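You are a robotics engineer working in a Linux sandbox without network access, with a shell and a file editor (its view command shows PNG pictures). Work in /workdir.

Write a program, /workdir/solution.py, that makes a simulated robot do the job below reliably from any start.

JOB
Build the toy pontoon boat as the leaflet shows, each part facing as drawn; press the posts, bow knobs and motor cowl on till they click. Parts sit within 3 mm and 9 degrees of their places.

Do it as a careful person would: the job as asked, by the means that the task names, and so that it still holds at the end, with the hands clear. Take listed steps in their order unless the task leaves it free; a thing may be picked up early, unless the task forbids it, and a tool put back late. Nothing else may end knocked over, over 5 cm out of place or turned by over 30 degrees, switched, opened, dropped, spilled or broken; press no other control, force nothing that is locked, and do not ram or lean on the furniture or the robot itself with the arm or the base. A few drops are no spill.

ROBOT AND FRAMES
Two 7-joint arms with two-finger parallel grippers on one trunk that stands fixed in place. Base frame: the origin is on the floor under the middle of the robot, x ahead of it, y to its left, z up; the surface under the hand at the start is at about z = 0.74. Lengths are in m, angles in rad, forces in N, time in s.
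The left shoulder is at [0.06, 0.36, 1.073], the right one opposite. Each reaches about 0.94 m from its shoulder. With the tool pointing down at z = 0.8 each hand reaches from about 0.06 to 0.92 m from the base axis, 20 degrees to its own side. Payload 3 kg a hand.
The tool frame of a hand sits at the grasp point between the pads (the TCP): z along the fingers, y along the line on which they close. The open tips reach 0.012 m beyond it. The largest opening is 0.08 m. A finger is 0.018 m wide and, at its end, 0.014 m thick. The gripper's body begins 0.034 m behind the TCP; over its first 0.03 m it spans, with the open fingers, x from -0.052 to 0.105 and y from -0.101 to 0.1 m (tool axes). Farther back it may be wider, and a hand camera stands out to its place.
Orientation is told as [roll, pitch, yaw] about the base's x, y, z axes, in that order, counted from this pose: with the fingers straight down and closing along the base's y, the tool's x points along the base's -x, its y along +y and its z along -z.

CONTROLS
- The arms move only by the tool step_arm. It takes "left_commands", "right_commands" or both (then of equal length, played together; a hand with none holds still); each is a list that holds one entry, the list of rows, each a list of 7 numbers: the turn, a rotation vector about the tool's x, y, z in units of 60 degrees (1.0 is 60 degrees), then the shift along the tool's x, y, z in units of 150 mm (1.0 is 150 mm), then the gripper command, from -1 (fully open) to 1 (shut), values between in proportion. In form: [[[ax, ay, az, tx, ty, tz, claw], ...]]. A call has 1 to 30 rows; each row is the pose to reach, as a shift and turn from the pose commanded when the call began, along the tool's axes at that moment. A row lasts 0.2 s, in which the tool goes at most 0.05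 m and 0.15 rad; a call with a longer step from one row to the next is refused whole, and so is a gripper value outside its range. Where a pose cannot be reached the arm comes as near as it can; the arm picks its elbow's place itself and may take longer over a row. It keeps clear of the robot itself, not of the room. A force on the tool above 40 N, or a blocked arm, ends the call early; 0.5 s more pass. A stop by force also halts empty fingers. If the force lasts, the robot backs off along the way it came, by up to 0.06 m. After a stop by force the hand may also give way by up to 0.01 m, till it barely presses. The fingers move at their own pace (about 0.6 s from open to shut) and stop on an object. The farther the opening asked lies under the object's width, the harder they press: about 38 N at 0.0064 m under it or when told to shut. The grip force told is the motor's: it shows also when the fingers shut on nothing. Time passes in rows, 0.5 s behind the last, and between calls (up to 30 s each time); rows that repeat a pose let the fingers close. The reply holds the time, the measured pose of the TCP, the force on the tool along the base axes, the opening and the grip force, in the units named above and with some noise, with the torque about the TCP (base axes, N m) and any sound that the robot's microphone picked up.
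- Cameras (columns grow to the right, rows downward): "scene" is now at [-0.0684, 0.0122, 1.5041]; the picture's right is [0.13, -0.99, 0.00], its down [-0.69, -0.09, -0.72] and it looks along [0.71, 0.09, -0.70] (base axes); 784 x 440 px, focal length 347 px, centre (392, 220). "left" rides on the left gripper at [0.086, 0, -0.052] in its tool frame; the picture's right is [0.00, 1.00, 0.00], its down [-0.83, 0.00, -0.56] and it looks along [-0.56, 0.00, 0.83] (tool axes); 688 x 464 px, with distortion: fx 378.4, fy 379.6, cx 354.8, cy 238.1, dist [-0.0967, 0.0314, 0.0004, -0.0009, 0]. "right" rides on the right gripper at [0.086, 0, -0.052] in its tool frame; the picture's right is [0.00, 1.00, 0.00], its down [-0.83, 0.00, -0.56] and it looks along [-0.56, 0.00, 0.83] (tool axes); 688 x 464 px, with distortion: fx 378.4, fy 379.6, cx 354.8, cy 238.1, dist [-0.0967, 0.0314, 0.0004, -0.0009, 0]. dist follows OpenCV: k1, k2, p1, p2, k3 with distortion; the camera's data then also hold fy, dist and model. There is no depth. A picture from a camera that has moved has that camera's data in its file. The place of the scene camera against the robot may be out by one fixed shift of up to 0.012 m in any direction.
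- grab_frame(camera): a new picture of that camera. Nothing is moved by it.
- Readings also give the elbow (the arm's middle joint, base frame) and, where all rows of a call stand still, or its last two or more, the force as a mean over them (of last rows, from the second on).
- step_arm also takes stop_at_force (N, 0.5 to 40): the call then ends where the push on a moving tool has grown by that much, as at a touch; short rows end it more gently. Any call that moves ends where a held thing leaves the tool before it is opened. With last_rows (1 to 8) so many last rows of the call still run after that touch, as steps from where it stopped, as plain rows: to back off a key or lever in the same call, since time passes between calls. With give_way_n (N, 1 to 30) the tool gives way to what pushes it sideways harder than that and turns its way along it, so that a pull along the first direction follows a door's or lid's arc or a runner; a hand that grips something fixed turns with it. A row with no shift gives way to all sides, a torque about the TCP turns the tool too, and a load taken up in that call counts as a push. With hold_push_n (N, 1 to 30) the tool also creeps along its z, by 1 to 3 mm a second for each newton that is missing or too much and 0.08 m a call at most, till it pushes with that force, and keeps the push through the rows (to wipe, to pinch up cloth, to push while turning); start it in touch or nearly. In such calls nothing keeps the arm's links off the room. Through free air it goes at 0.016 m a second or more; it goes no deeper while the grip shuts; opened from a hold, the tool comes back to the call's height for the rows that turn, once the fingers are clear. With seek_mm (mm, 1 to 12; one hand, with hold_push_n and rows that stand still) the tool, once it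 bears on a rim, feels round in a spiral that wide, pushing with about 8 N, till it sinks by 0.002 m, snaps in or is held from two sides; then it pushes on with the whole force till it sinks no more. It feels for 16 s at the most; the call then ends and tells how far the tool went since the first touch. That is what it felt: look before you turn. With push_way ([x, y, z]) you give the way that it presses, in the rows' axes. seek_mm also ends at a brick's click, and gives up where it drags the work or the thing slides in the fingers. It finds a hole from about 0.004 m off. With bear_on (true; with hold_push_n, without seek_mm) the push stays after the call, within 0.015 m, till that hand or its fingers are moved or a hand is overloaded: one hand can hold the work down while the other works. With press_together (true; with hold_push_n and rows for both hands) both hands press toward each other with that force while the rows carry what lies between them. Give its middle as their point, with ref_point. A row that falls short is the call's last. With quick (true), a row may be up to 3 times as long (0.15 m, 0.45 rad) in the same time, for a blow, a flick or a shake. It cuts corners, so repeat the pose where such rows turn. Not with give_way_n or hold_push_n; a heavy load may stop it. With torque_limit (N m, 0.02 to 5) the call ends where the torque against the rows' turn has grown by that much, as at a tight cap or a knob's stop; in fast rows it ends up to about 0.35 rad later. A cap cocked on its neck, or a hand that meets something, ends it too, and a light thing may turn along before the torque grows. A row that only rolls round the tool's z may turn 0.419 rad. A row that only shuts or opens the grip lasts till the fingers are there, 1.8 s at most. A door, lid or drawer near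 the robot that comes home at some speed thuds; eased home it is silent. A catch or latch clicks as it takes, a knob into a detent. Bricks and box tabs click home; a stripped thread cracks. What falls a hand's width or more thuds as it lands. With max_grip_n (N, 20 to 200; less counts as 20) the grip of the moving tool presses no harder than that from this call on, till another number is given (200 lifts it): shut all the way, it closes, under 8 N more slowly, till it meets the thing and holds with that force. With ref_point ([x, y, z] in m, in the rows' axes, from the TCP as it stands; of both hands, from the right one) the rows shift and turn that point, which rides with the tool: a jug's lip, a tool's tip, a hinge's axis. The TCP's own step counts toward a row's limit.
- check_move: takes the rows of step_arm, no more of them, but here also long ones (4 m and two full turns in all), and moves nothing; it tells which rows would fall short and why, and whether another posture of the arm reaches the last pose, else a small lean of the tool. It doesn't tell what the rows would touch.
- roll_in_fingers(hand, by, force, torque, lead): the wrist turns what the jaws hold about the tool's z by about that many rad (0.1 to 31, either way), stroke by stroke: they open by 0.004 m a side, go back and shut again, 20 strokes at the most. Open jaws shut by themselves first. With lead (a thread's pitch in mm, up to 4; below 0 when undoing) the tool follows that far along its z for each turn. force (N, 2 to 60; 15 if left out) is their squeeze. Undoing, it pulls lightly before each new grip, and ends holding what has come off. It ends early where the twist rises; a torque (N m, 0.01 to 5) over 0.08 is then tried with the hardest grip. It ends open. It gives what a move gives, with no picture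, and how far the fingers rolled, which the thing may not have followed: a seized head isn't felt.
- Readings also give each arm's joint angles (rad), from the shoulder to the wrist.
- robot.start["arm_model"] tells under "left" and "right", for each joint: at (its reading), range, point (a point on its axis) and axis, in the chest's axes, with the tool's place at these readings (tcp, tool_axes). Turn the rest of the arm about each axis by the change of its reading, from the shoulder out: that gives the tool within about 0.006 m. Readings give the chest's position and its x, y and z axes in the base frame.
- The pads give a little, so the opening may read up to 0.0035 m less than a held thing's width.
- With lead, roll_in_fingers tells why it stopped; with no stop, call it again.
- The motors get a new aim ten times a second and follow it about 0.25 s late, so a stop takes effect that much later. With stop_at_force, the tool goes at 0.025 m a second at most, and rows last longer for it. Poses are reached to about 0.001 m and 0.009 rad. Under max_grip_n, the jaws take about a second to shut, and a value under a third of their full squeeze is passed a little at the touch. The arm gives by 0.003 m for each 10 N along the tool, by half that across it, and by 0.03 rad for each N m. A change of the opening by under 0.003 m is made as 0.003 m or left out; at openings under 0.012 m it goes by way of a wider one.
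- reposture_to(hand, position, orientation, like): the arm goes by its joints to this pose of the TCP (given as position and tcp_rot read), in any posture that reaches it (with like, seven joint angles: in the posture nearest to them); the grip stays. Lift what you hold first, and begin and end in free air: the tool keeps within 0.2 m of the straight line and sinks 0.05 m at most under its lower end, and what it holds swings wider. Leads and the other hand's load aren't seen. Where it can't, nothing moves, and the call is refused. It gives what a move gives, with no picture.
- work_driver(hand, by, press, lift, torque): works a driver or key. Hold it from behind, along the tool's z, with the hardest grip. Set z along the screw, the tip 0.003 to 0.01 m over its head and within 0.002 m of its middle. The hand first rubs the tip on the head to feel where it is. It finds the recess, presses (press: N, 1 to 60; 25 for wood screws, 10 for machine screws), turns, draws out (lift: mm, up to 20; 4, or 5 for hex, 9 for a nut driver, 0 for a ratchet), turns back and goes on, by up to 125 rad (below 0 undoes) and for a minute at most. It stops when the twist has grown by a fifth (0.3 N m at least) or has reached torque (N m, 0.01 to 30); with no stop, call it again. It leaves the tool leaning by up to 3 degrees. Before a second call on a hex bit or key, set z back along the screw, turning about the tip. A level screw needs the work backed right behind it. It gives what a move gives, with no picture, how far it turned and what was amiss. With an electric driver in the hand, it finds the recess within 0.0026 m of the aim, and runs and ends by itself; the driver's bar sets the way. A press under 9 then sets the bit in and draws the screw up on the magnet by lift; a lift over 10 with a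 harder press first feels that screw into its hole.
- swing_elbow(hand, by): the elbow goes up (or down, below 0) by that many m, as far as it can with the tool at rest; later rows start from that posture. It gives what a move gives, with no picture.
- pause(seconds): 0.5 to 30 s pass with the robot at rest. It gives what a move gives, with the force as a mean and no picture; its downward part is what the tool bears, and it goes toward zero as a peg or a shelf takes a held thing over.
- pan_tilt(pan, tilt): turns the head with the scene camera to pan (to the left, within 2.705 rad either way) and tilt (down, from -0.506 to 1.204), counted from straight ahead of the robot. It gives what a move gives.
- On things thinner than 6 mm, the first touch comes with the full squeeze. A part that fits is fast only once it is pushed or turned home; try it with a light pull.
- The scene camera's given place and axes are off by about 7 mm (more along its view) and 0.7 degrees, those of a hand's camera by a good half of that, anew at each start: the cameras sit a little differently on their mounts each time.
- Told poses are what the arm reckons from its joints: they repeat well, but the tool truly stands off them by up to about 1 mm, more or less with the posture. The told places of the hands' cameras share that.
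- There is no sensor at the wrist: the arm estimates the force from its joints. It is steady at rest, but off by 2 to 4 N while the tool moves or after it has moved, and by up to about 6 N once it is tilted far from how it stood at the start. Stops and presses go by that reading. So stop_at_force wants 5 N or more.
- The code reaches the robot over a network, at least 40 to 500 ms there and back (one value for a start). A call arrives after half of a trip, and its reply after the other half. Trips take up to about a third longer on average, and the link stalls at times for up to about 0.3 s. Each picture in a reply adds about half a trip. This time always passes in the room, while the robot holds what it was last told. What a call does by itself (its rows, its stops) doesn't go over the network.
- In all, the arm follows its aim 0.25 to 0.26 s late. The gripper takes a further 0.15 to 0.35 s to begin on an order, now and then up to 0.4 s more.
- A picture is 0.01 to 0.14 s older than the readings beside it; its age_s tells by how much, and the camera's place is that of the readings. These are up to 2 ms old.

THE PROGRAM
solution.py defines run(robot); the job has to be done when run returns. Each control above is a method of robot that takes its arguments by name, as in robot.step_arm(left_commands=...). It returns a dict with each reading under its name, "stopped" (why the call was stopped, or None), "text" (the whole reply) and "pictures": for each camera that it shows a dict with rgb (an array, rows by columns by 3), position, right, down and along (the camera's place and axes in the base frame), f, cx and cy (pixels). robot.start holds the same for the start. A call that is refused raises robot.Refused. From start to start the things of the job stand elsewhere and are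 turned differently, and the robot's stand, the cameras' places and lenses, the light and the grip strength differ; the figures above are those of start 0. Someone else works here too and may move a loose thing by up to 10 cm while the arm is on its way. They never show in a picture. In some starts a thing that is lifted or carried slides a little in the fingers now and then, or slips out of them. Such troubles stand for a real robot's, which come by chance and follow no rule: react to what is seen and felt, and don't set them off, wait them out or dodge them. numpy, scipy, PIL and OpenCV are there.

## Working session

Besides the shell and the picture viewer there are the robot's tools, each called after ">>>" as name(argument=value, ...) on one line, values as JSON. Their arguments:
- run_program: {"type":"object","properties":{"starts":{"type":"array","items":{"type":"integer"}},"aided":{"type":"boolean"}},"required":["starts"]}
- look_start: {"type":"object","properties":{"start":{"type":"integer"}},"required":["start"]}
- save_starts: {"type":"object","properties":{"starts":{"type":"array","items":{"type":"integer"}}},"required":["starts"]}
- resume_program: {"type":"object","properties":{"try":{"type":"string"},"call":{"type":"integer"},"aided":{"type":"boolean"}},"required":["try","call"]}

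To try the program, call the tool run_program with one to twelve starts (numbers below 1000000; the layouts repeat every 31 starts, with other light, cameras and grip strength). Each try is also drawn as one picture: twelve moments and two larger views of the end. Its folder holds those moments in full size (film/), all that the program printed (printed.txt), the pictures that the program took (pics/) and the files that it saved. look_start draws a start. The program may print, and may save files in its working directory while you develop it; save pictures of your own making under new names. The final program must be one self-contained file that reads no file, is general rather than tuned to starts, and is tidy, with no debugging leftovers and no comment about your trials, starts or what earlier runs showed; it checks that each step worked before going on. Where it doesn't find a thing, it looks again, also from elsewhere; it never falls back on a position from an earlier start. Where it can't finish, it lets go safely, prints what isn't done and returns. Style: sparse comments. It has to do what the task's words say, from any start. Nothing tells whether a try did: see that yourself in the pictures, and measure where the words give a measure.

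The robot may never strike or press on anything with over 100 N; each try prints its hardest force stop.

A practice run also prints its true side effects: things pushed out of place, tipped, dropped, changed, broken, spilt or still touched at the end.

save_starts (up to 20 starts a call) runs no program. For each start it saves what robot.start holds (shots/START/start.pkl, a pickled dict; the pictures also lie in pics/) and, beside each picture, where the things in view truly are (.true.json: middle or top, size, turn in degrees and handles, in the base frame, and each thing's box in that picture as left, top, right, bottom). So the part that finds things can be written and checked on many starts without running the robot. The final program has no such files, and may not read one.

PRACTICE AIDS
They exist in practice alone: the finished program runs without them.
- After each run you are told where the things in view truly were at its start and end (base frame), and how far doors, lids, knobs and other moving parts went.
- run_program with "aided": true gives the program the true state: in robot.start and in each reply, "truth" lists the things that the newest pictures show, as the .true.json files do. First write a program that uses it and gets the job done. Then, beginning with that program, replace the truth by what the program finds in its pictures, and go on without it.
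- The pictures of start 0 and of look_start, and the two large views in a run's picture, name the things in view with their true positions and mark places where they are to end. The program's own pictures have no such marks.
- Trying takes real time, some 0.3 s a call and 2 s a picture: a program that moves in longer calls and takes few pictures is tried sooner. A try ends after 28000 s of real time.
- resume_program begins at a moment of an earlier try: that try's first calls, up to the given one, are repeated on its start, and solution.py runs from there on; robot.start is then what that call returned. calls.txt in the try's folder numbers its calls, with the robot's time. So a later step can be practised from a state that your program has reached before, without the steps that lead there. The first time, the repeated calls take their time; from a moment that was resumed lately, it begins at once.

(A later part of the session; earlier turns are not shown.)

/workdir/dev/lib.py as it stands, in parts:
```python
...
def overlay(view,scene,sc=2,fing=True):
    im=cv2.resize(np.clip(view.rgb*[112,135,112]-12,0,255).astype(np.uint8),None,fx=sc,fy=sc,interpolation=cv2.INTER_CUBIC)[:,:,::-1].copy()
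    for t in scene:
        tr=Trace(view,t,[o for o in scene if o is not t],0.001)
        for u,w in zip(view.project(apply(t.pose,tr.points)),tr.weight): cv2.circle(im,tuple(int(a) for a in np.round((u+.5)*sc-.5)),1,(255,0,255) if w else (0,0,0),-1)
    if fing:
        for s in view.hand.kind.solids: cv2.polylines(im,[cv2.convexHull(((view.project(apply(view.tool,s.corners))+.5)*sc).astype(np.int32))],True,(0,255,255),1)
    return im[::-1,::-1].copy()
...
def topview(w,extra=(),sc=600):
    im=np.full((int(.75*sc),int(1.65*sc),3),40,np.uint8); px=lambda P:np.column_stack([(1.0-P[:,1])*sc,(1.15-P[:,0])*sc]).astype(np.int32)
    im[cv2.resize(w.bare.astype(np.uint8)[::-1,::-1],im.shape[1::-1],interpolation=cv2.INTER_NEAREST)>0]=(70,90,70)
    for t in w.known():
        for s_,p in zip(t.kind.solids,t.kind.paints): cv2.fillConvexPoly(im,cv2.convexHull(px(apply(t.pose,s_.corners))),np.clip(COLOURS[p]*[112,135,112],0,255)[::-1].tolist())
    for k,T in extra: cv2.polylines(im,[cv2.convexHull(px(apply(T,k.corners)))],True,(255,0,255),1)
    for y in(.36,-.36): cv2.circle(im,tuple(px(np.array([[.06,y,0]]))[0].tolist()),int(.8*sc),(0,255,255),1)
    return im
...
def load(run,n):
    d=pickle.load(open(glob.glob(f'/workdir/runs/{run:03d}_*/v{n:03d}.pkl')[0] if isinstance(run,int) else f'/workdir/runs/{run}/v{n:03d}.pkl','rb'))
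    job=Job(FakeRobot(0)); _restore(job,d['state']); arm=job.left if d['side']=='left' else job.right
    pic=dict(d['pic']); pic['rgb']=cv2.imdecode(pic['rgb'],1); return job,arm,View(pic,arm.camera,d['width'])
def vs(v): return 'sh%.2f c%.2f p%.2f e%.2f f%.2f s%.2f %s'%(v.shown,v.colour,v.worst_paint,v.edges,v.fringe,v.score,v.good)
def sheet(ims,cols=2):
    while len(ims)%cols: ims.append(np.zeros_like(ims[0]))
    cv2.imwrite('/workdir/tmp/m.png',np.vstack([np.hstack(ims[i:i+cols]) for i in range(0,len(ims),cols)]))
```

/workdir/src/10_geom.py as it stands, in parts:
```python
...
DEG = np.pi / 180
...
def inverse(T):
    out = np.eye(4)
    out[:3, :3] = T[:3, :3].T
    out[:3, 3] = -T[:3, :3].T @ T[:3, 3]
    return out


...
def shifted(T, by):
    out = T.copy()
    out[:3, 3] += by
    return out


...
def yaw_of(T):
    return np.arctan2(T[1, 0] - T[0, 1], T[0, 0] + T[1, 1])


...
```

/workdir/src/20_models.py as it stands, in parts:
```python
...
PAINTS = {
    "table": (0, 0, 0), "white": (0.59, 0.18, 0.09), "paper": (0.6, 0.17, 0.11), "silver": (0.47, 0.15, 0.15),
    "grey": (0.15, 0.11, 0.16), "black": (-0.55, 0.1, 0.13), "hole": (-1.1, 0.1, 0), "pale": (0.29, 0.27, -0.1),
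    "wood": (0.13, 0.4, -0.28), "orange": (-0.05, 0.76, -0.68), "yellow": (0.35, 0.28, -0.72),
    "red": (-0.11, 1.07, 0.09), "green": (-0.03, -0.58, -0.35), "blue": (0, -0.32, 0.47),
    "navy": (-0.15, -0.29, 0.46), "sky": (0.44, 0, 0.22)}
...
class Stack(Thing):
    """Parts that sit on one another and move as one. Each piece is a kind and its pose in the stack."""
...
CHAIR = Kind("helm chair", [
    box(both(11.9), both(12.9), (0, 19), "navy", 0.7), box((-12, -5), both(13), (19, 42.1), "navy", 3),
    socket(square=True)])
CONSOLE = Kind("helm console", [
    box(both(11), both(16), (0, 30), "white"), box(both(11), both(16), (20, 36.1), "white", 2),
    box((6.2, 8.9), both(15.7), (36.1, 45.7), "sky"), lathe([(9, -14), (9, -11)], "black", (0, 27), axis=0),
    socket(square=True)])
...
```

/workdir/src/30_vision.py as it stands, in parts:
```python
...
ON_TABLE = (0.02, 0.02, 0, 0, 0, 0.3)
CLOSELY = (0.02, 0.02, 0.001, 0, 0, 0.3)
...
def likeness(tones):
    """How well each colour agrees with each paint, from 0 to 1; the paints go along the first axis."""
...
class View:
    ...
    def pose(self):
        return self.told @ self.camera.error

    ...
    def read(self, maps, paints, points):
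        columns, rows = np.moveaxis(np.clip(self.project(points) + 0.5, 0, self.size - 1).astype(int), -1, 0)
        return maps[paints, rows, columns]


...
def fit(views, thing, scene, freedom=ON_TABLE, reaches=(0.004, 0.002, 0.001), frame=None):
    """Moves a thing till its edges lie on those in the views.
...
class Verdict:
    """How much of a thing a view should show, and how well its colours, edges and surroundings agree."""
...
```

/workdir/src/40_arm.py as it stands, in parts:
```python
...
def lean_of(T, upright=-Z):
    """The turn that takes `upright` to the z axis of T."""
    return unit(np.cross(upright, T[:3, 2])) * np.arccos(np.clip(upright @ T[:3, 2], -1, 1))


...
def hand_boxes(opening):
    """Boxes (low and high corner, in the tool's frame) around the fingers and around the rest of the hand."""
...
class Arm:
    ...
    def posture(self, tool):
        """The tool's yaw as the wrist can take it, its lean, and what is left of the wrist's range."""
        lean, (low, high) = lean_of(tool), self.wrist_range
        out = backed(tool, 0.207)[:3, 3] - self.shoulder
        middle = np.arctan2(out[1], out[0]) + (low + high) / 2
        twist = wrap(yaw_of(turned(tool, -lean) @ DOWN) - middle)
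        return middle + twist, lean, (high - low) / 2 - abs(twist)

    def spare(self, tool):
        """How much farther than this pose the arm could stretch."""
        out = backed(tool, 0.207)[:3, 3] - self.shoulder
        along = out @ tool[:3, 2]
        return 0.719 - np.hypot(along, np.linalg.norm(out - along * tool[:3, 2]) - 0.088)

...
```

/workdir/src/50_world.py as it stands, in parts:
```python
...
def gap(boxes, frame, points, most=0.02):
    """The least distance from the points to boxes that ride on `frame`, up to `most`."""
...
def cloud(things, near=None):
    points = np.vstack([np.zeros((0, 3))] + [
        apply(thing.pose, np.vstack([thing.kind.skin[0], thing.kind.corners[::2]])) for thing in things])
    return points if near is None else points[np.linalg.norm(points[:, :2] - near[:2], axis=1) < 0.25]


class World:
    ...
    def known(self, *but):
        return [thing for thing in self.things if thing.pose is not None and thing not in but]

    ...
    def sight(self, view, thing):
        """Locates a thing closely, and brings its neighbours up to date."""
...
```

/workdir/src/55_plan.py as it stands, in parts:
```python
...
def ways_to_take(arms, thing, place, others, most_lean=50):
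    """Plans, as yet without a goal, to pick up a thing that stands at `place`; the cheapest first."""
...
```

```bash
cd /workdir && for s in 2 4 5; do grep -B3 -m1 "boat is not in sight" runs/016_start$s/log.txt | cut -c1-170; done; tail -22 runs/016_start7/log.txt | cut -c1-200; head -40 runs/016_start2/log.txt | grep known
```

```text
[188]    picked True w 48.3 [-0.8 -2.  -1. ]
[190] view 55 left [661.7 173.7 839.8] q [ 0.3   0.56  0.    1.91 -0.01  0.67 -0.3 ] w 48.3 cpu 140
[190]    in hand moved [ 0.18 -0.44 -0.14] [0.15 0.16 0.07] sh0.50 c0.70 p0.66 e0.93 f0.97
[190] TROUBLE the boat is not in sight
[493]    seat [533.94 234.2  752.17] -9.73 local [ 0.05 -0.04] sh0.13 c0.76 p0.68 e0.81 f0.74
[495] view 100 left [534.1 234.6 807.4] q [-0.53  0.48  0.7   2.37 -0.67  0.49  0.56] w 28.6 cpu 170
[495]    in hand moved [-0.05  0.07  0.05] [ 0.07 -0.07  0.05] sh0.88 c0.95 p0.93 e0.86 f0.53
[495] TROUBLE the boat is not in sight
[701]    seat [640.62 268.28 862.68] -0.08 local [0.   0.14] sh0.10 c0.97 p0.96 e0.84 f0.97
[703] view 139 left [640.5 268.1 895.5] q [-0.13  0.37  0.29  2.07 -0.15  0.72  0.25] w 23.2 cpu 193
[703]    in hand moved [-0.01 -0.01 -0.01] [ 0.01 -0.05  0.  ] sh0.67 c0.97 p0.96 e0.91 f0.97
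[703] TROUBLE the boat is not in sight
[460] view 99 left [604.2 201.2 891.5] q [ 0.05  0.32  0.23  2.15 -0.12  0.68 -1.39] w 15.0 cpu 150
[460]    seat [612.63 199.03 786.21] -9.71 local [-0.19 -0.01] sh0.40 c0.91 p0.77 e0.78 f0.79
[460]    check True [ 0.02  0.57 -0.32] [ 1.15 -0.17 -0.78] sh1.00 c0.83 p0.83 e0.92 f0.83
[460] STEP 9 helm console
[460] pick helm console right at [ 894. -224.  740.] yaw -118 cost 3.64 lean 30 open 48 grip [ 5.   -0.   33.89] to [ 645. -130.  740.] -90
[461]    park left [-0.34 -0.1  -0.16  2.29 -0.01  0.94 -0.49]
[461]    parked [-0.34 -0.1  -0.16  2.29 -0.01  0.94 -0.49] [0.5  0.6  1.03]
[463] view 100 right [ 890.9 -227.5  864.3] q [-0.23  1.22  0.62  0.94 -0.14  0.81 -1.06] w 47.9 cpu 153
[464]    picked False w 47.9 [ 0.  -0.7 -0.1]
[464] TROUBLE there is no way to move the helm console
[465] STEP 9 helm console
[465] TROUBLE there is no way to move the helm console
[466] STEP 9 helm console
[466] TROUBLE there is no way to move the helm console
[467] STEP 9 helm console
[467] TROUBLE there is no way to move the helm console
[468] STEP 9 helm console
[468] TROUBLE there is no way to move the helm console
[469] STEP 9 helm console
[469] TROUBLE there is no way to move the helm console
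[470]    park right [-0.89 -0.09  0.38  2.28  0.04  0.95 -0.54]
[470]    parked [-0.89 -0.09  0.38  2.28  0.04  0.95 -0.54] [ 0.5  -0.6   1.03]
[3]    known 5 traces 4 [-0.43  0.08  0.19] [0.12 0.28 0.49]
[5]    known 8 traces 9 [-0.98  1.03  3.64] [-0.07  0.53 -0.01]
[7]    known 8 traces 10 [-1.32  0.69  3.13] [-0.04  0.54  0.01]
[9]    known 8 traces 15 [-2.39  0.1   2.66] [-0.14  0.63  0.01]
[11]    known 8 traces 19 [-2.31  0.76  2.66] [-0.06  0.66  0.01]
[13]    known 9 traces 22 [-2.43  0.68  2.7 ] [-0.07  0.66  0.01]
[15]    known 9 traces 25 [-2.43  0.62  2.73] [-0.08  0.68  0.01]
[19]    known 13 traces 6 [ 0.23  4.3  -3.65] [-0.19 -0.05 -0.09]
[21]    known 17 traces 15 [ 0.05  2.29 -7.96] [-0.25  0.05 -0.4 ]
[23]    known 17 traces 20 [  0.24  -0.49 -10.79] [-0.29  0.12 -0.44]
[25]    known 17 traces 27 [ -0.57  -0.25 -10.86] [-0.22  0.24 -0.43]
[27]    known 17 traces 35 [ -0.42  -0.13 -10.93] [-0.24  0.22 -0.41]
[29]    known 17 traces 43 [ -0.31  -0.33 -10.81] [-0.27  0.17 -0.43]
```

```bash
cd /workdir && cat > tmp/t.py <<'EOF'
exec(open('/workdir/dev/lib.py').read())
ims=[]
for run,n in (('016_start2',55),('016_start4',100),('016_start5',139),('016_start7',100)):
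    job,arm,v=load(run,n); w=job.world
    if arm.held:
        v.hand=Stack("hand", [(v.hand.kind, np.eye(4)), (arm.held.kind, inverse(arm.grip.pose))], v.tool)
        print(run,vs(Verdict(v,w.boat,w.known(w.boat,arm.held))), w.boat.kind.radius)
    ims.append(overlay(v,w.known(w.leaflet),1,False))
sheet(ims)
EOF
timeout 200 python3 tmp/t.py
```

```text
016_start2 sh0.27 c0.34 p0.32 e0.31 f0.60 s0.96 False 0.17887153978788153
016_start4 sh0.07 c0.91 p0.87 e0.85 f0.84 s2.19 False 0.18041446251336715
016_start5 sh0.08 c0.97 p0.91 e0.78 f0.65 s2.07 False 0.1854120670755559
```

View /workdir/tmp/m.png

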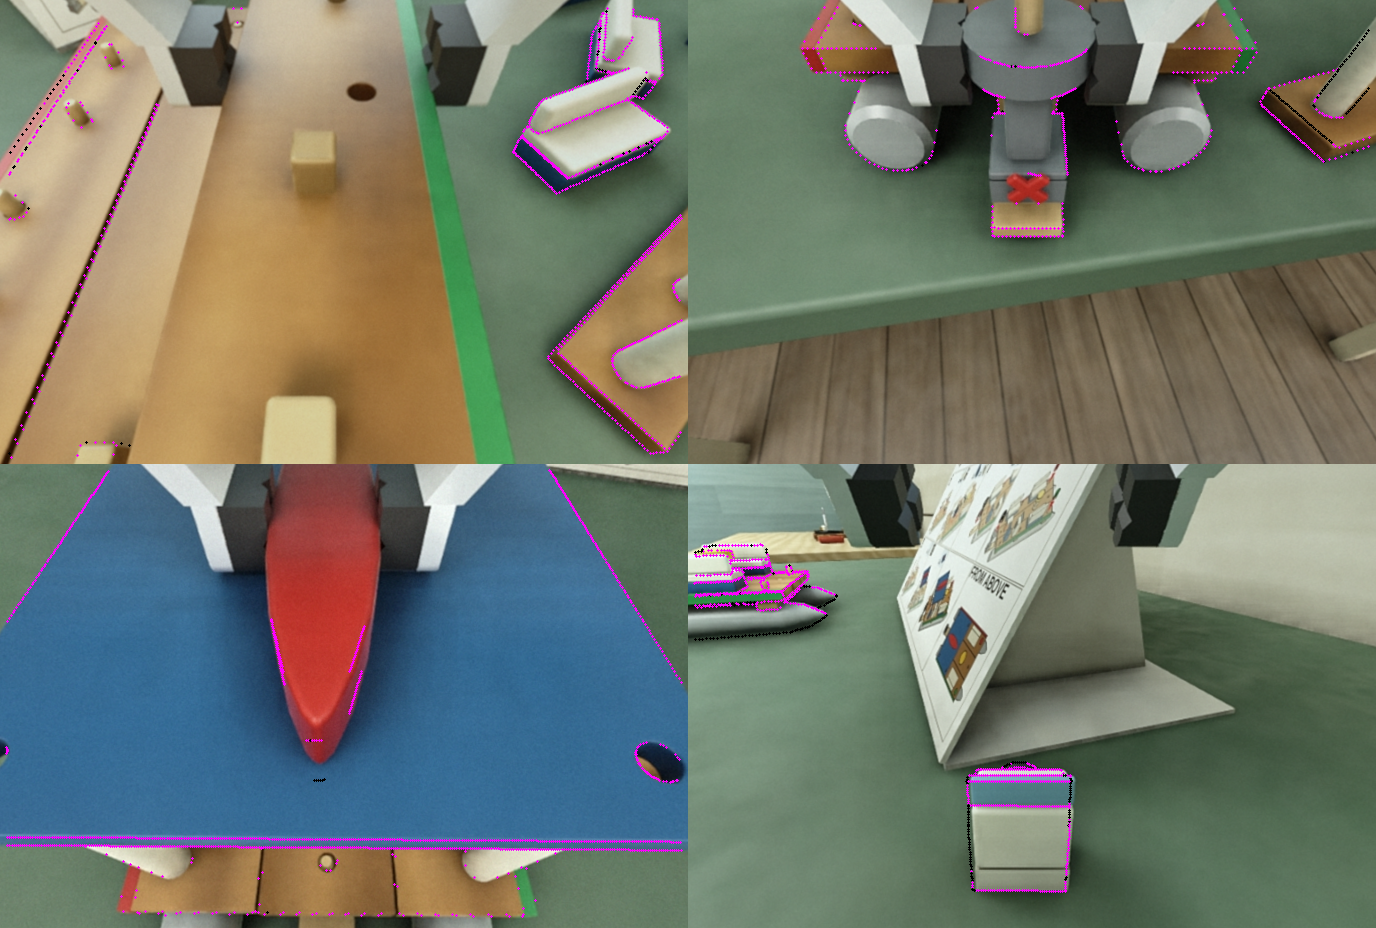

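```bash
cd /workdir && cat > tmp/t.py <<'EOF'
exec(open('/workdir/dev/lib.py').read())
job,arm,v=load('016_start2',55); w=job.world
v.hand=Stack("hand", [(v.hand.kind, np.eye(4)), (arm.held.kind, inverse(arm.grip.pose))], v.tool)
sc=w.known(w.boat,arm.held); p0=w.boat.pose
print(p0[:3,3]*1e3,yaw_of(p0)/DEG)
fit([v],w.boat,sc,CLOSELY); print(w.boat.pose[:3,3]*1e3,yaw_of(w.boat.pose)/DEG,vs(Verdict(v,w.boat,sc)))
for x,y in ((60,280),(150,300),(40,150),(180,150),(120,100),(25,130),(10,150),(300,300),(200,420),(100,420),(560,300)):
    t=v.tones[463-y,687-x]; l=likeness(t); print((x,y),t,(v.rgb[463-y,687-x]),list(PAINTS)[l.argmax()],l[list(PAINTS).index('wood')])
im=overlay(v,[w.boat],2,False); cv2.imwrite('tmp/m.png',im[:,:700])
EOF
timeout 200 python3 tmp/t.py
```

```text
[689.446 214.512 739.651] -35.057540832080235
[688.592 214.468 741.21 ] -34.77382494535836 sh0.27 c0.32 p0.29 e0.92 f0.86 s1.67 False
(60, 280) [ 0.452  0.311 -0.052] [1.972 1.441 1.375] pale 0.20614618
(150, 300) [ 0.399  0.332 -0.103] [1.927 1.386 1.249] pale 0.38319498
(40, 150) [ 0.491  0.282 -0.003] [1.978 1.49  1.49 ] pale 0.14085358
(180, 150) [0.415 0.3   0.005] [1.847 1.372 1.378] pale 0.18227056
(120, 100) [0.395 0.303 0.023] [1.797 1.325 1.358] pale 0.18812679
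(25, 130) [0.386 0.541 0.175] [1.992 1.156 1.382] red 0.00013270532
(10, 150) [0.386 0.506 0.17 ] [1.962 1.175 1.398] red 0.00036475225
(300, 300) [ 0.163  0.433 -0.318] [1.746 1.126 0.815] wood 1.0
(200, 420) [ 0.248  0.396 -0.257] [1.821 1.227 0.949] wood 1.0
(100, 420) [ 0.258  0.378 -0.177] [1.769 1.215 1.022] wood 1.0
(560, 300) [-0.009  0.024 -0.008] [1.009 0.985 0.979] table 0.052766334
```

View /workdir/tmp/m.png

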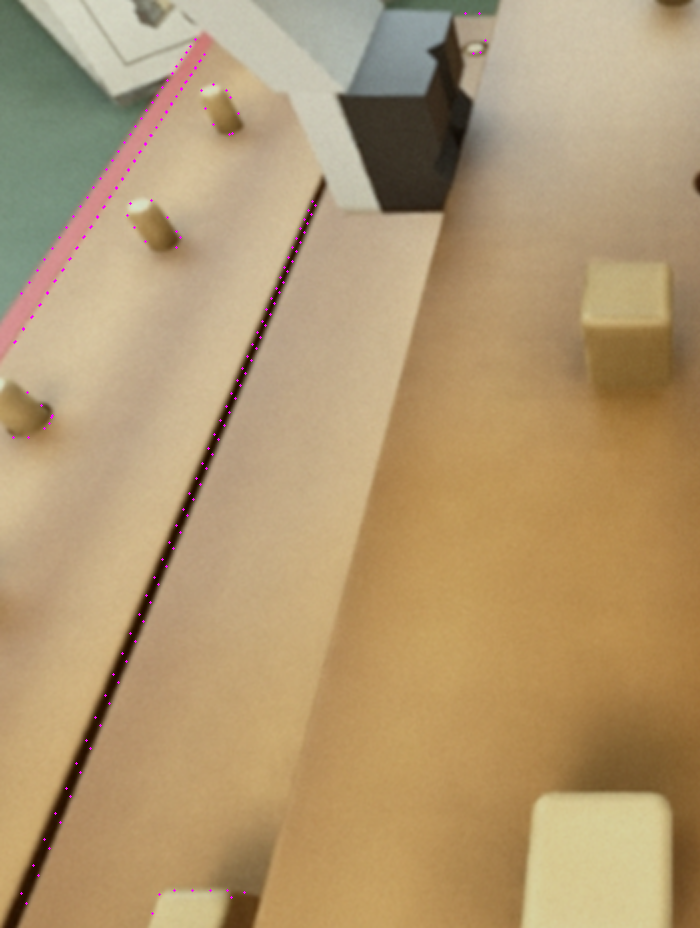

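```bash
cd /workdir && for s in 016_start2 016_start4 016_start5 016_start7; do echo == $s; awk '/STEP 1 /{p=1} /STEP 3 /{p=0} p' runs/$s/log.txt | grep "seat\|push\|check\|in hand\|STEP" | head -48 | awk '/in hand/{h=$0; sub(/.*moved/,"",h); sub(/ sh.*/,"",h); next} {if(/seat/){sub(/sh.*e/,"e"); print $0, "| hand", h} else print}' | cut -c1-150; done
```

```text
== 016_start2
[146] STEP 1 red edged plank
[158]    seat [718.6  255.14 777.68] -35.19 local [0.1  0.01] e0.91 f0.96 | hand  [ 0.2  -0.33 -0.13] [0.07 0.1  0.04]
[160]    seat [718.47 255.48 777.97] -35.21 local [ 0.19 -0.03] e0.92 f1.00 | hand  [ 0.19 -0.04 -0.13] [0.1  0.04 0.01]
[162]    push 10 N to 10.0 False
[164]    seat [718.63 255.06 777.84] -35.21 local [0.09 0.01] e0.94 f1.00 | hand  [ 0.07  0.02 -0.04] [ 0.09 -0.03 -0.05]
[166]    seat [718.52 255.36 778.1 ] -35.24 local [ 0.16 -0.01] e0.91 f1.00 | hand  [ 0.09 -0.   -0.1 ] [ 0.15 -0.    0.  ]
[171]    push 10 N to -0.3 False
[175]    seat [718.27 255.51 777.65] -35.07 local [0.1  0.07] e0.90 f0.92 | hand  [ 0.09 -0.   -0.1 ] [ 0.15 -0.    0.  ]
[175]    check True [-0.07  0.64  1.12] [ 0.15  0.09 -0.01] sh0.67 c0.78 p0.57 e0.95 f0.76
[175] STEP 2 green edged plank
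[194]    push 7 N to -44.3 False
[197] STEP 2 green edged plank
[227]    seat [660.2  173.53 779.19] -34.86 local [-0.03 -0.01] e0.92 f0.82 | hand  [ 0.14 -0.41  0.3 ] [ 0.23  0.11 -0.02]
[232]    push 7 N to -43.3 False
[235] STEP 2 green edged plank
[266]    push 7 N to -44.3 False
[269] STEP 2 green edged plank
[301]    push 7 N to -43.7 False
[304] STEP 2 green edged plank
[338]    push 7 N to -44.3 False
[341] STEP 2 green edged plank
[371]    push 7 N to -44.7 False
== 016_start4
[100] STEP 1 red edged plank
[115]    seat [703.25 255.16 778.28] -10.15 local [-0.04 -0.08] e0.95 f1.00 | hand  [0.2  0.05 0.12] [-0.07 -0.03 -0.1 ]
[117]    seat [703.4  254.91 777.97] -10.16 local [-0.01 -0.14] e0.93 f0.95 | hand  [ 0.28 -0.05 -0.24] [ 0.08 -0.04  0.  ]
[120]    push 10 N to -0.1 False
[124]    seat [703.15 255.   777.84] -10.14 local [-0.07 -0.06] e0.93 f0.97 | hand  [ 0.28 -0.05 -0.24] [ 0.08 -0.04  0.  ]
[124]    check True [0.09 0.26 0.69] [ 0.1   0.23 -0.13] sh0.66 c0.97 p0.65 e0.96 f0.98
[124] STEP 2 green edged plank
[138]    seat [685.42 156.55 778.77] -10.17 local [-0.04  0.01] e0.96 f1.00 | hand  [-0.01 -0.18  0.34] [0.28 0.16 0.17]
[140]    seat [685.59 156.57 778.48] -10.09 local [-0.06  0.04] e0.91 f1.00 | hand  [-0.04 -0.    0.11] [ 0.22 -0.    0.  ]
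[143]    push 10 N to -1.7 False
[147]    seat [685.5  156.75 778.19] -10.01 local [-0.25 -0.02] e0.91 f1.00 | hand  [-0.04 -0.    0.11] [ 0.22 -0.    0.  ]
[147]    check True [-0.01 -0.17  0.21] [-0.06  0.17  0.19] sh0.67 c0.95 p0.72 e0.97 f0.92
== 016_start5
[92] STEP 1 red edged plank
[107]    seat [699.72 319.92 778.22] 0.35 local [ 0.05 -0.08] e0.96 f0.97 | hand  [-0.24  0.24  0.16] [ 0.09  0.14 -0.04]
[109]    seat [699.48 320.11 778.5 ] 0.33 local [ 0.05 -0.08] e0.95 f0.91 | hand  [-0.13  0.05  0.13] [-0.01  0.06 -0.03]
[113]    push 10 N to -1.8 False
[117]    seat [700.12 319.88 778.14] 0.34 local [-0.02  0.03] e0.91 f0.97 | hand  [-0.13  0.05  0.13] [-0.01  0.06 -0.03]
[117]    check True [-0.08  0.5   0.88] [0.16 0.21 0.02] sh0.64 c0.96 p0.68 e0.97 f0.92
[117] STEP 2 green edged plank
[128]    seat [700.71 219.64 779.01] 0.50 local [-0.02 -0.01] e0.93 f1.00 | hand  [-0.14  0.03 -0.63] [ 0.28  0.11 -0.09]
[130]    seat [701.77 220.2  778.4 ] 0.67 local [-0.01  0.  ] e0.89 f0.95 | hand  [-0.21 -0.01  0.21] [0.3  0.1  0.04]
[134]    push 10 N to 10.2 False
[136]    seat [700.75 219.68 778.79] 0.52 local [ 0.03 -0.  ] e0.93 f1.00 | hand  [-0.02  0.03  0.02] [ 0.16 -0.08 -0.02]
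[138]    seat [701.13 219.72 778.74] 0.59 local [ 0.01 -0.03] e0.90 f1.00 | hand  [-0.03  0.01  0.04] [ 0.16 -0.02  0.  ]
[140]    push 10 N to -1.7 False
[144]    seat [700.38 219.84 778.62] 0.52 local [-0.06 -0.05] e0.88 f1.00 | hand  [-0.03  0.01  0.04] [ 0.16 -0.02  0.  ]
[144]    check True [-0.19 -0.06 -0.37] [0.   0.05 0.08] sh0.63 c0.94 p0.47 e0.97 f0.93
== 016_start7
[108] STEP 1 red edged plank
[121]    seat [708.53 283.88 777.39] -9.68 local [-0.05 -0.07] e0.97 f0.97 | hand  [ 0.29 -0.06  0.06] [0.03 0.15 0.07]
[123]    seat [708.43 284.06 777.64] -9.73 local [ 0.   -0.09] e0.95 f0.96 | hand  [ 0.12 -0.01 -0.09] [ 0.1   0.06 -0.03]
[127]    push 10 N to 11.4 False
[129]    seat [708.38 284.01 777.83] -9.70 local [-0.03 -0.08] e0.96 f0.98 | hand  [-0.02 -0.04 -0.11] [0.09 0.26 0.08]
[131]    seat [708.47 283.69 777.42] -9.71 local [-0.05 -0.18] e0.95 f1.00 | hand  [0.02 0.03 0.01] [ 0.07  0.14 -0.07]
[135]    push 10 N to -0.1 False
[139]    seat [708.74 283.53 777.64] -9.78 local [-0.05  0.09] e0.92 f0.81 | hand  [0.02 0.03 0.01] [ 0.07  0.14 -0.07]
[139]    check True [-0.25  0.29  0.91] [-0.    0.15 -0.03] sh0.67 c0.86 p0.42 e0.95 f0.85
[139] STEP 2 green edged plank
[154]    seat [691.34 184.99 778.23] -9.65 local [-0.02  0.  ] e0.94 f1.00 | hand  [-0.02 -0.18  2.66] [0.21 0.37 0.08]
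[156]    seat [691.36 185.02 778.29] -9.64 local [-0.05 -0.01] e0.89 f1.00 | hand  [-0.03  0.01  0.16] [0.18 0.1  0.01]
[158]    seat [691.89 185.28 778.02] -9.60 local [-0.06  0.03] e0.91 f1.00 | hand  [-0.02  0.03  0.05] [ 0.17 -0.   -0.  ]
[162]    push 10 N to 10.2 False
[164]    seat [691.66 185.18 778.13] -9.62 local [-0.06  0.05] e0.93 f0.91 | hand  [-0.04  0.04 -0.09] [ 0.08  0.18 -0.  ]
[166]    seat [691.85 185.23 778.05] -9.61 local [-0.04  0.02] e0.91 f1.00 | hand  [-0.02 -0.01  0.06] [0.09 0.03 0.01]
[170]    push 10 N to -4.2 False
[174]    seat [690.11 184.53 778.28] -9.63 local [-0.2   0.07] e0.89 f0.94 | hand  [-0.02 -0.01  0.06] [0.09 0.03 0.01]
[174]    check True [-0.22 -0.28  0.05] [ 0.04  0.06 -0.03] sh0.67 c0.86 p0.68 e0.97 f0.83
```

```bash
cd /workdir && cat > tmp/t.py <<'EOF'
exec(open('/workdir/dev/lib.py').read())
job,arm,v=load('016_start7',100); w=job.world
t=[t for t in w.things if t.kind is CONSOLE][0]
print(t.pose[:3,3],yaw_of(t.pose)/DEG, 'leaflet',w.leaflet.pose[:3,3],yaw_of(w.leaflet.pose)/DEG)
for k in range(2):
    for name,oth in (('all',w.known(t)),('noleaf',w.known(t,w.leaflet)),('none',[])):
        ways=ways_to_take([arm],t,t.pose,oth); print(name,len(ways),[(round(x.cost,1),round(x.grip.width*1e3),round(np.linalg.norm(lean_of(t.pose@x.grip.pose))/DEG),round(1e3*arm.spare(shifted(t.pose@x.grip.pose,.09*Z))),round(1e3*arm.spare(t.pose@x.grip.pose))) for x in ways[:12]])
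    w.sight(v,t); print(t.pose[:3,3],yaw_of(t.pose)/DEG,t.lost,[o.kind.name for o in w.things if o.lost])
pts=cloud([w.leaflet])
for x in ways_to_take([arm],t,t.pose,[]):
    tool=t.pose@x.grip.pose; f,b=hand_boxes(x.grip.width)
    print(round(x.grip.width*1e3),(lean_of(tool)/DEG).round(),round(arm.posture(tool)[0]/DEG),[[round(1e3*gap(b[i:i+1],shifted(tool,u*Z),pts)) for i in range(5)] for u in (0,.08)])
cv2.imwrite('tmp/m.png',np.hstack([overlay(v,w.known(),1,False),cv2.resize(topview(w),(688,464))]))
EOF
timeout 200 python3 tmp/t.py
```

```text
[ 0.894 -0.224  0.74 ] -117.77422139173098 leaflet [0.918 0.058 0.74 ] -6.0
all 1 [(np.float64(2.7), 32, 30, 18, 6)]
noleaf 29 [(np.float64(2.6), 25, 30, 32, 18), (np.float64(2.6), 25, 30, 32, 18), (np.float64(2.6), 25, 40, 46, 29), (np.float64(2.7), 25, 40, 47, 30), (np.float64(2.7), 32, 30, 18, 6), (np.float64(2.8), 25, 30, 32, 19), (np.float64(2.8), 25, 30, 32, 19), (np.float64(3.0), 25, 50, 56, 36), (np.float64(3.0), 25, 30, 37, 23), (np.float64(3.0), 25, 30, 37, 23), (np.float64(3.1), 25, 40, 52, 34), (np.float64(3.1), 25, 50, 57, 37)]
none 29 [(np.float64(2.6), 25, 30, 32, 18), (np.float64(2.6), 25, 30, 32, 18), (np.float64(2.6), 25, 40, 46, 29), (np.float64(2.7), 25, 40, 47, 30), (np.float64(2.7), 32, 30, 18, 6), (np.float64(2.8), 25, 30, 32, 19), (np.float64(2.8), 25, 30, 32, 19), (np.float64(3.0), 25, 50, 56, 36), (np.float64(3.0), 25, 30, 37, 23), (np.float64(3.0), 25, 30, 37, 23), (np.float64(3.1), 25, 40, 52, 34), (np.float64(3.1), 25, 50, 57, 37)]
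[ 0.895 -0.224  0.74 ] -117.68890782142047 False []
all 0 []
noleaf 28 [(np.float64(2.7), 25, 30, 31, 17), (np.float64(2.7), 25, 30, 31, 17), (np.float64(2.7), 25, 40, 46, 28), (np.float64(2.7), 25, 40, 46, 29), (np.float64(2.8), 25, 30, 31, 18), (np.float64(2.8), 25, 30, 31, 18), (np.float64(3.0), 25, 50, 55, 35), (np.float64(3.0), 25, 30, 36, 22), (np.float64(3.0), 25, 30, 36, 22), (np.float64(3.1), 25, 40, 51, 33), (np.float64(3.1), 25, 50, 56, 36), (np.float64(3.2), 25, 20, 17, 6)]
none 28 [(np.float64(2.7), 25, 30, 31, 17), (np.float64(2.7), 25, 30, 31, 17), (np.float64(2.7), 25, 40, 46, 28), (np.float64(2.7), 25, 40, 46, 29), (np.float64(2.8), 25, 30, 31, 18), (np.float64(2.8), 25, 30, 31, 18), (np.float64(3.0), 25, 50, 55, 35), (np.float64(3.0), 25, 30, 36, 22), (np.float64(3.0), 25, 30, 36, 22), (np.float64(3.1), 25, 40, 51, 33), (np.float64(3.1), 25, 50, 56, 36), (np.float64(3.2), 25, 20, 17, 6)]
[ 0.895 -0.224  0.74 ] -117.69322537469836 False []
25 [-14. -27.   0.] -28 [[0, 20, 20, 20, 0], [3, 20, 20, 20, 20]]
25 [-14. -27.   0.] 152 [[0, 20, 20, 20, 0], [3, 20, 20, 20, 20]]
25 [-19. -35.   0.] 152 [[0, 20, 20, 20, 12], [9, 20, 20, 20, 20]]
25 [-19. -35.   0.] 152 [[0, 20, 20, 20, 13], [11, 20, 20, 20, 20]]
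25 [-14. -27.   0.] 152 [[0, 20, 20, 20, 0], [6, 20, 20, 20, 20]]
25 [-14. -27.   0.] -28 [[0, 20, 20, 20, 0], [6, 20, 20, 20, 20]]
25 [-23. -44.   0.] 152 [[0, 20, 20, 20, 20], [17, 20, 20, 20, 20]]
25 [-14. -27.   0.] 152 [[0, 20, 20, 20, 0], [8, 20, 20, 20, 20]]
25 [-14. -27.   0.] -28 [[0, 20, 20, 20, 0], [8, 20, 20, 20, 20]]
25 [-19. -35.   0.] 152 [[0, 20, 20, 20, 18], [16, 20, 20, 20, 20]]
25 [-23. -44.   0.] 152 [[0, 20, 20, 20, 20], [18, 20, 20, 20, 20]]
25 [ -9. -18.   0.] 152 [[0, 20, 20, 20, 0], [2, 20, 20, 20, 5]]
25 [ -9. -18.   0.] -28 [[0, 20, 20, 20, 0], [2, 20, 20, 20, 5]]
25 [-14. -27.   0.] -28 [[0, 20, 20, 20, 0], [10, 20, 20, 20, 20]]
25 [-14. -27.   0.] 152 [[0, 20, 20, 20, 0], [10, 20, 20, 20, 20]]
25 [-19. -35.   0.] 152 [[0, 20, 20, 20, 20], [17, 20, 20, 20, 20]]
25 [-23. -44.   0.] 152 [[0, 20, 20, 20, 20], [20, 20, 20, 20, 20]]
25 [ -9. -18.   0.] -28 [[0, 20, 20, 20, 0], [4, 20, 20, 20, 9]]
25 [ -9. -18.   0.] 152 [[0, 20, 20, 20, 0], [4, 20, 20, 20, 9]]
25 [-14. -27.   0.] -28 [[0, 20, 20, 20, 0], [0, 20, 20, 20, 20]]
25 [-14. -27.   0.] 152 [[0, 20, 20, 20, 0], [0, 20, 20, 20, 20]]
25 [-14. -27.   0.] -28 [[0, 20, 20, 20, 0], [1, 20, 20, 20, 20]]
25 [-14. -27.   0.] 152 [[0, 20, 20, 20, 0], [1, 20, 20, 20, 20]]
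25 [-23. -44.   0.] 152 [[0, 20, 20, 20, 20], [20, 20, 20, 20, 20]]
25 [-19. -35.   0.] 152 [[0, 20, 20, 20, 6], [4, 20, 20, 20, 20]]
25 [-19. -35.   0.] 152 [[0, 20, 20, 20, 8], [7, 20, 20, 20, 20]]
25 [-23. -44.   0.] 152 [[0, 20, 20, 20, 20], [10, 20, 20, 20, 20]]
25 [-23. -44.   0.] 152 [[0, 20, 20, 20, 20], [12, 20, 20, 20, 20]]
```

View /workdir/tmp/m.png

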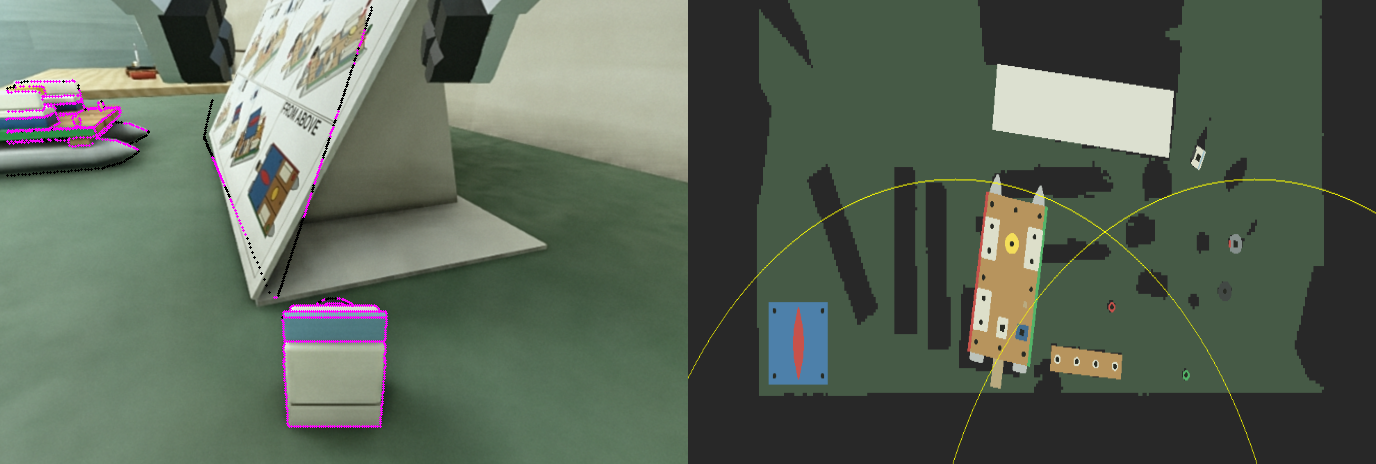

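```bash
cd /workdir && awk '/STEP 3 /{p=1} /STEP 4 /{p=0} p' runs/016_start5/log.txt | grep -v " view " | cut -c1-150; cat > tmp/t.py <<'EOF'
exec(open('/workdir/dev/lib.py').read())
for run in ('016_start7','016_start2','016_start5','015_start9'):
    j,a,_=load(run,14); w=j.world; L=w.leaflet; p0=L.pose
    print(run,p0[:2,3]*1e3,yaw_of(p0)/DEG)
    for n in (1,8,5):
        _,arm,v=load(run,n); v.camera=(j.left if arm.side=='left' else j.right).camera
        L.pose=p0; fit([v],L,w.known(L),ON_TABLE,(0.012,0.006,0.003)); print('  ',n,L.pose[:2,3]*1e3,'%.1f'%(yaw_of(L.pose)/DEG),vs(Verdict(v,L,w.known(L))))
EOF
timeout 250 python3 tmp/t.py
```

```text
[144] STEP 3 cooler
[144] pick cooler right at [ 821. -246.  740.] yaw 91 cost 3.72 lean 10 open 41 grip [ 0.    6.   26.38] to [755.  40. 740.] 150
[145]    park left [-0.57 -0.09  0.06  2.29  0.01  0.94 -0.51]
[145]    parked [-0.57 -0.09  0.06  2.29  0.01  0.94 -0.51] [0.5  0.6  1.03]
[155]    took off by [ 0.38 -0.    0.13] z 740.6
[156]    picked True w 32.0 [-0.4 -0.3 -1. ]
[158]    in hand moved [-0.05  0.23  0.78] [-0.   -0.01 -0.24] sh0.97 c0.95 p0.95 e0.98 f0.97
[163] pick cooler left at [755.  40. 740.] yaw 150 cost 0.00 lean 0 open 49 grip [ 0.  0. 19.] to [620. 269. 788.] 1
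[164]    park right [-0.81 -0.09  0.32  2.27  0.03  0.95 -0.52]
[164]    parked [-0.81 -0.09  0.32  2.27  0.03  0.95 -0.52] [ 0.5  -0.6   1.03]
[172]    took off by [0.1  0.   0.14] z 741.1
[173]    picked True w 32.8 [-1.3  1.1 -0.7]
[176]    in hand moved [0.08 0.25 0.52] [-0.04  0.04  0.02] sh0.91 c0.97 p0.97 e0.99 f1.00
[176]    seat [620.79 269.44 787.41] 0.65 local [ 0.1  -0.25] sh0.58 c0.95 p0.66 e0.88 f0.96
[178]    in hand moved [ 0.08 -0.01 -0.07] [-0.04  0.18 -0.09] sh0.92 c0.97 p0.97 e0.98 f0.84
[178]    seat [620.89 269.14 787.27] 0.61 local [ 0.13 -0.31] sh0.42 c0.92 p0.65 e0.91 f0.95
[182]     step_arm stopped in row 11 (left hand): the force on the tool changed by as muc []
[182]    push 10 N to 7.9 False
[184]    in hand moved [-0.06  0.    0.07] [-0.03 -0.09 -0.1 ] sh0.91 c0.97 p0.97 e0.99 f1.00
[184]    seat [621.   269.49 787.4 ] 0.61 local [ 0.15 -0.24] sh0.57 c0.95 p0.66 e0.89 f0.89
[186]    in hand moved [ 0.06 -0.   -0.07] [-0.04  0.14 -0.01] sh0.92 c0.97 p0.97 e0.98 f0.87
[186]    seat [620.93 269.45 787.37] 0.63 local [ 0.15 -0.2 ] sh0.42 c0.92 p0.65 e0.91 f0.90
[190]     step_arm stopped in row 10 (left hand): the force on the tool changed by as muc []
[190]    push 10 N to 9.1 False
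[192]    in hand moved [-0.05 -0.01  0.06] [-0.04 -0.08  0.03] sh0.92 c0.97 p0.97 e0.98 f1.00
[192]    seat [620.78 269.65 787.56] 0.62 local [ 0.15 -0.11] sh0.58 c0.94 p0.66 e0.89 f0.98
[194]    in hand moved [ 0.07 -0.02 -0.09] [-0.04  0.11 -0.07] sh0.92 c0.97 p0.96 e0.98 f0.83
[194]    seat [620.86 269.57 787.33] 0.62 local [ 0.13 -0.23] sh0.42 c0.91 p0.64 e0.90 f0.92
[198]     step_arm stopped in row 10 (left hand): the force on the tool changed by as muc []
[198]    push 10 N to 8.7 False
[200]    in hand moved [-0.07 -0.01  0.07] [-0.02 -0.11  0.02] sh0.92 c0.97 p0.97 e0.98 f1.00
[200]    seat [620.88 269.5  787.36] 0.68 local [ 0.15 -0.33] sh0.57 c0.95 p0.69 e0.88 f0.96
[202]    in hand moved [ 0.04  0.01 -0.05] [-0.04  0.12 -0.05] sh0.92 c0.97 p0.96 e0.98 f0.82
[202]    seat [620.87 269.22 787.28] 0.63 local [ 0.14 -0.34] sh0.42 c0.92 p0.64 e0.90 f0.92
[206]     step_arm stopped in row 10 (left hand): the force on the tool changed by as muc []
[206]    push 10 N to 9.0 False
[208]    in hand moved [-0.04  0.02  0.01] [ 0.04 -0.02 -0.33] sh0.92 c0.97 p0.97 e0.98 f1.00
[208]    seat [621.03 269.4  787.47] 0.64 local [ 0.14 -0.25] sh0.57 c0.95 p0.69 e0.90 f0.94
[210]    in hand moved [ 0.02  0.03 -0.02] [ 0.04  0.13 -0.17] sh0.92 c0.97 p0.97 e0.98 f0.83
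[210]    seat [621.07 269.39 787.4 ] 0.63 local [ 0.18 -0.34] sh0.42 c0.91 p0.65 e0.91 f0.95
[212]     step_arm stopped in row 18 (left hand): the force on the tool changed by as muc []
[212]    push 10 N to 0.5 False
[216]    seat [620.14 269.66 787.83] 0.60 local [-0.33 -0.19] sh0.65 c0.95 p0.73 e0.87 f0.96
[216]    check True [-0.49 -0.16  0.15] [-0.11 -0.25 -0.6 ] sh1.00 c0.87 p0.85 e0.98 f0.98
016_start7 [918.  58.] -6.0
   1 [920.501  58.928] -8.1 sh0.80 c0.84 p0.84 e0.35 f0.54 s1.46 False
   8 [918.624  51.416] -8.4 sh0.75 c0.76 p0.76 e0.74 f0.71 s1.85 True
   5 [924.396  49.232] -8.2 sh0.02 c0.00 p0.00 e0.00 f0.00 s0.00 False
016_start2 [934.  26.] 8.0
   1 [940.147  28.263] 8.7 sh0.78 c0.66 p0.66 e0.61 f0.50 s1.52 False
   8 [941.092  31.901] 8.5 sh0.73 c0.63 p0.63 e0.43 f0.57 s1.34 False
   5 [945.652  27.284] 9.7 sh0.03 c0.70 p0.74 e0.83 f0.33 s1.69 False
016_start5 [926. -78.] -16.0
   1 [936.266 -93.429] -16.6 sh0.62 c0.82 p0.82 e0.60 f0.66 s1.75 True
   8 [938.385 -87.48 ] -16.5 sh0.84 c0.82 p0.82 e0.74 f0.95 s2.04 True
   5 [926. -78.] -16.0 sh0.00 c0.00 p0.00 e0.00 f0.00 s0.00 False
015_start9 [1054.  122.] 8.0
   1 [1052.611  122.14 ] 7.1 sh0.88 c0.86 p0.86 e0.47 f0.69 s1.67 False
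   8 [1055.64   125.329] 7.8 sh0.58 c0.83 p0.83 e0.74 f0.68 s1.92 True
   5 [1057.801  123.122] 6.9 sh0.00 c0.00 p0.00 e0.00 f0.00 s0.00 False
```

```bash
cd /workdir && cat > tmp/t.py <<'EOF'
exec(open('/workdir/dev/lib.py').read())
ims=[]
for n in range(1,15):
    job,arm,v=load('016_start2',n); w=job.world; t=[t for t in w.things if t.kind is CHAIR][0]
    if t.pose is not None:
        print(n,t.pose[:2,3],vs(Verdict(v,t,w.known(t))))
        if not ims:
            _,_,v0=load('016_start2',n-1); v0.camera=v.camera; print('  found in',vs(Verdict(v0,t,w.known(t)))); ims.append(overlay(v0,[t],1,False))
for n in (1,4,7,8,9):
    job,arm,v=load('016_start2',n); j2,_,_=load('016_start2',19); t=j2.world.rack;  v.camera=(j2.left if arm.side=='left' else j2.right).camera
    sc=j2.world.known(t); fit([v],t,sc); print(n,'rack',vs(Verdict(v,t,sc)))
    if n in (1,8,9): ims.append(overlay(v,[t],1,False))
sheet(ims)
EOF
timeout 250 python3 tmp/t.py
```

```text
2 [0.676 0.187] sh0.70 c0.86 p0.87 e0.07 f0.45 s1.17 False
  found in sh0.83 c0.83 p0.83 e0.57 f0.73 s1.77 True
3 [0.68  0.186] sh0.00 c0.00 p0.00 e0.00 f0.00 s0.00 False
4 [0.679 0.186] sh0.00 c0.00 p0.00 e0.00 f0.00 s0.00 False
5 [0.679 0.185] sh0.95 c0.72 p0.72 e0.16 f0.94 s1.35 False
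6 [0.679 0.185] sh0.93 c0.61 p0.61 e0.06 f0.96 s1.15 False
7 [0.679 0.185] sh0.93 c0.79 p0.79 e0.07 f0.88 s1.30 False
8 [0.679 0.185] sh0.00 c0.00 p0.00 e0.00 f0.00 s0.00 False
9 [0.679 0.185] sh0.00 c0.00 p0.00 e0.00 f0.00 s0.00 False
10 [0.679 0.185] sh0.00 c0.00 p0.00 e0.00 f0.00 s0.00 False
11 [0.679 0.185] sh0.00 c0.00 p0.00 e0.00 f0.00 s0.00 False
12 [0.679 0.185] sh0.44 c0.98 p0.98 e0.15 f1.00 s1.63 False
13 [0.68  0.191] sh0.00 c0.00 p0.00 e0.00 f0.00 s0.00 False
14 [0.68  0.192] sh0.00 c0.00 p0.00 e0.00 f0.00 s0.00 False
1 rack sh0.00 c0.00 p0.00 e0.00 f0.00 s0.00 False
4 rack sh0.00 c0.00 p0.00 e0.00 f0.00 s0.00 False
7 rack sh0.29 c0.89 p0.87 e0.91 f0.76 s2.19 True
8 rack sh0.00 c0.00 p0.00 e0.00 f0.00 s0.00 False
9 rack sh0.82 c0.87 p0.81 e0.91 f0.67 s2.11 True
```

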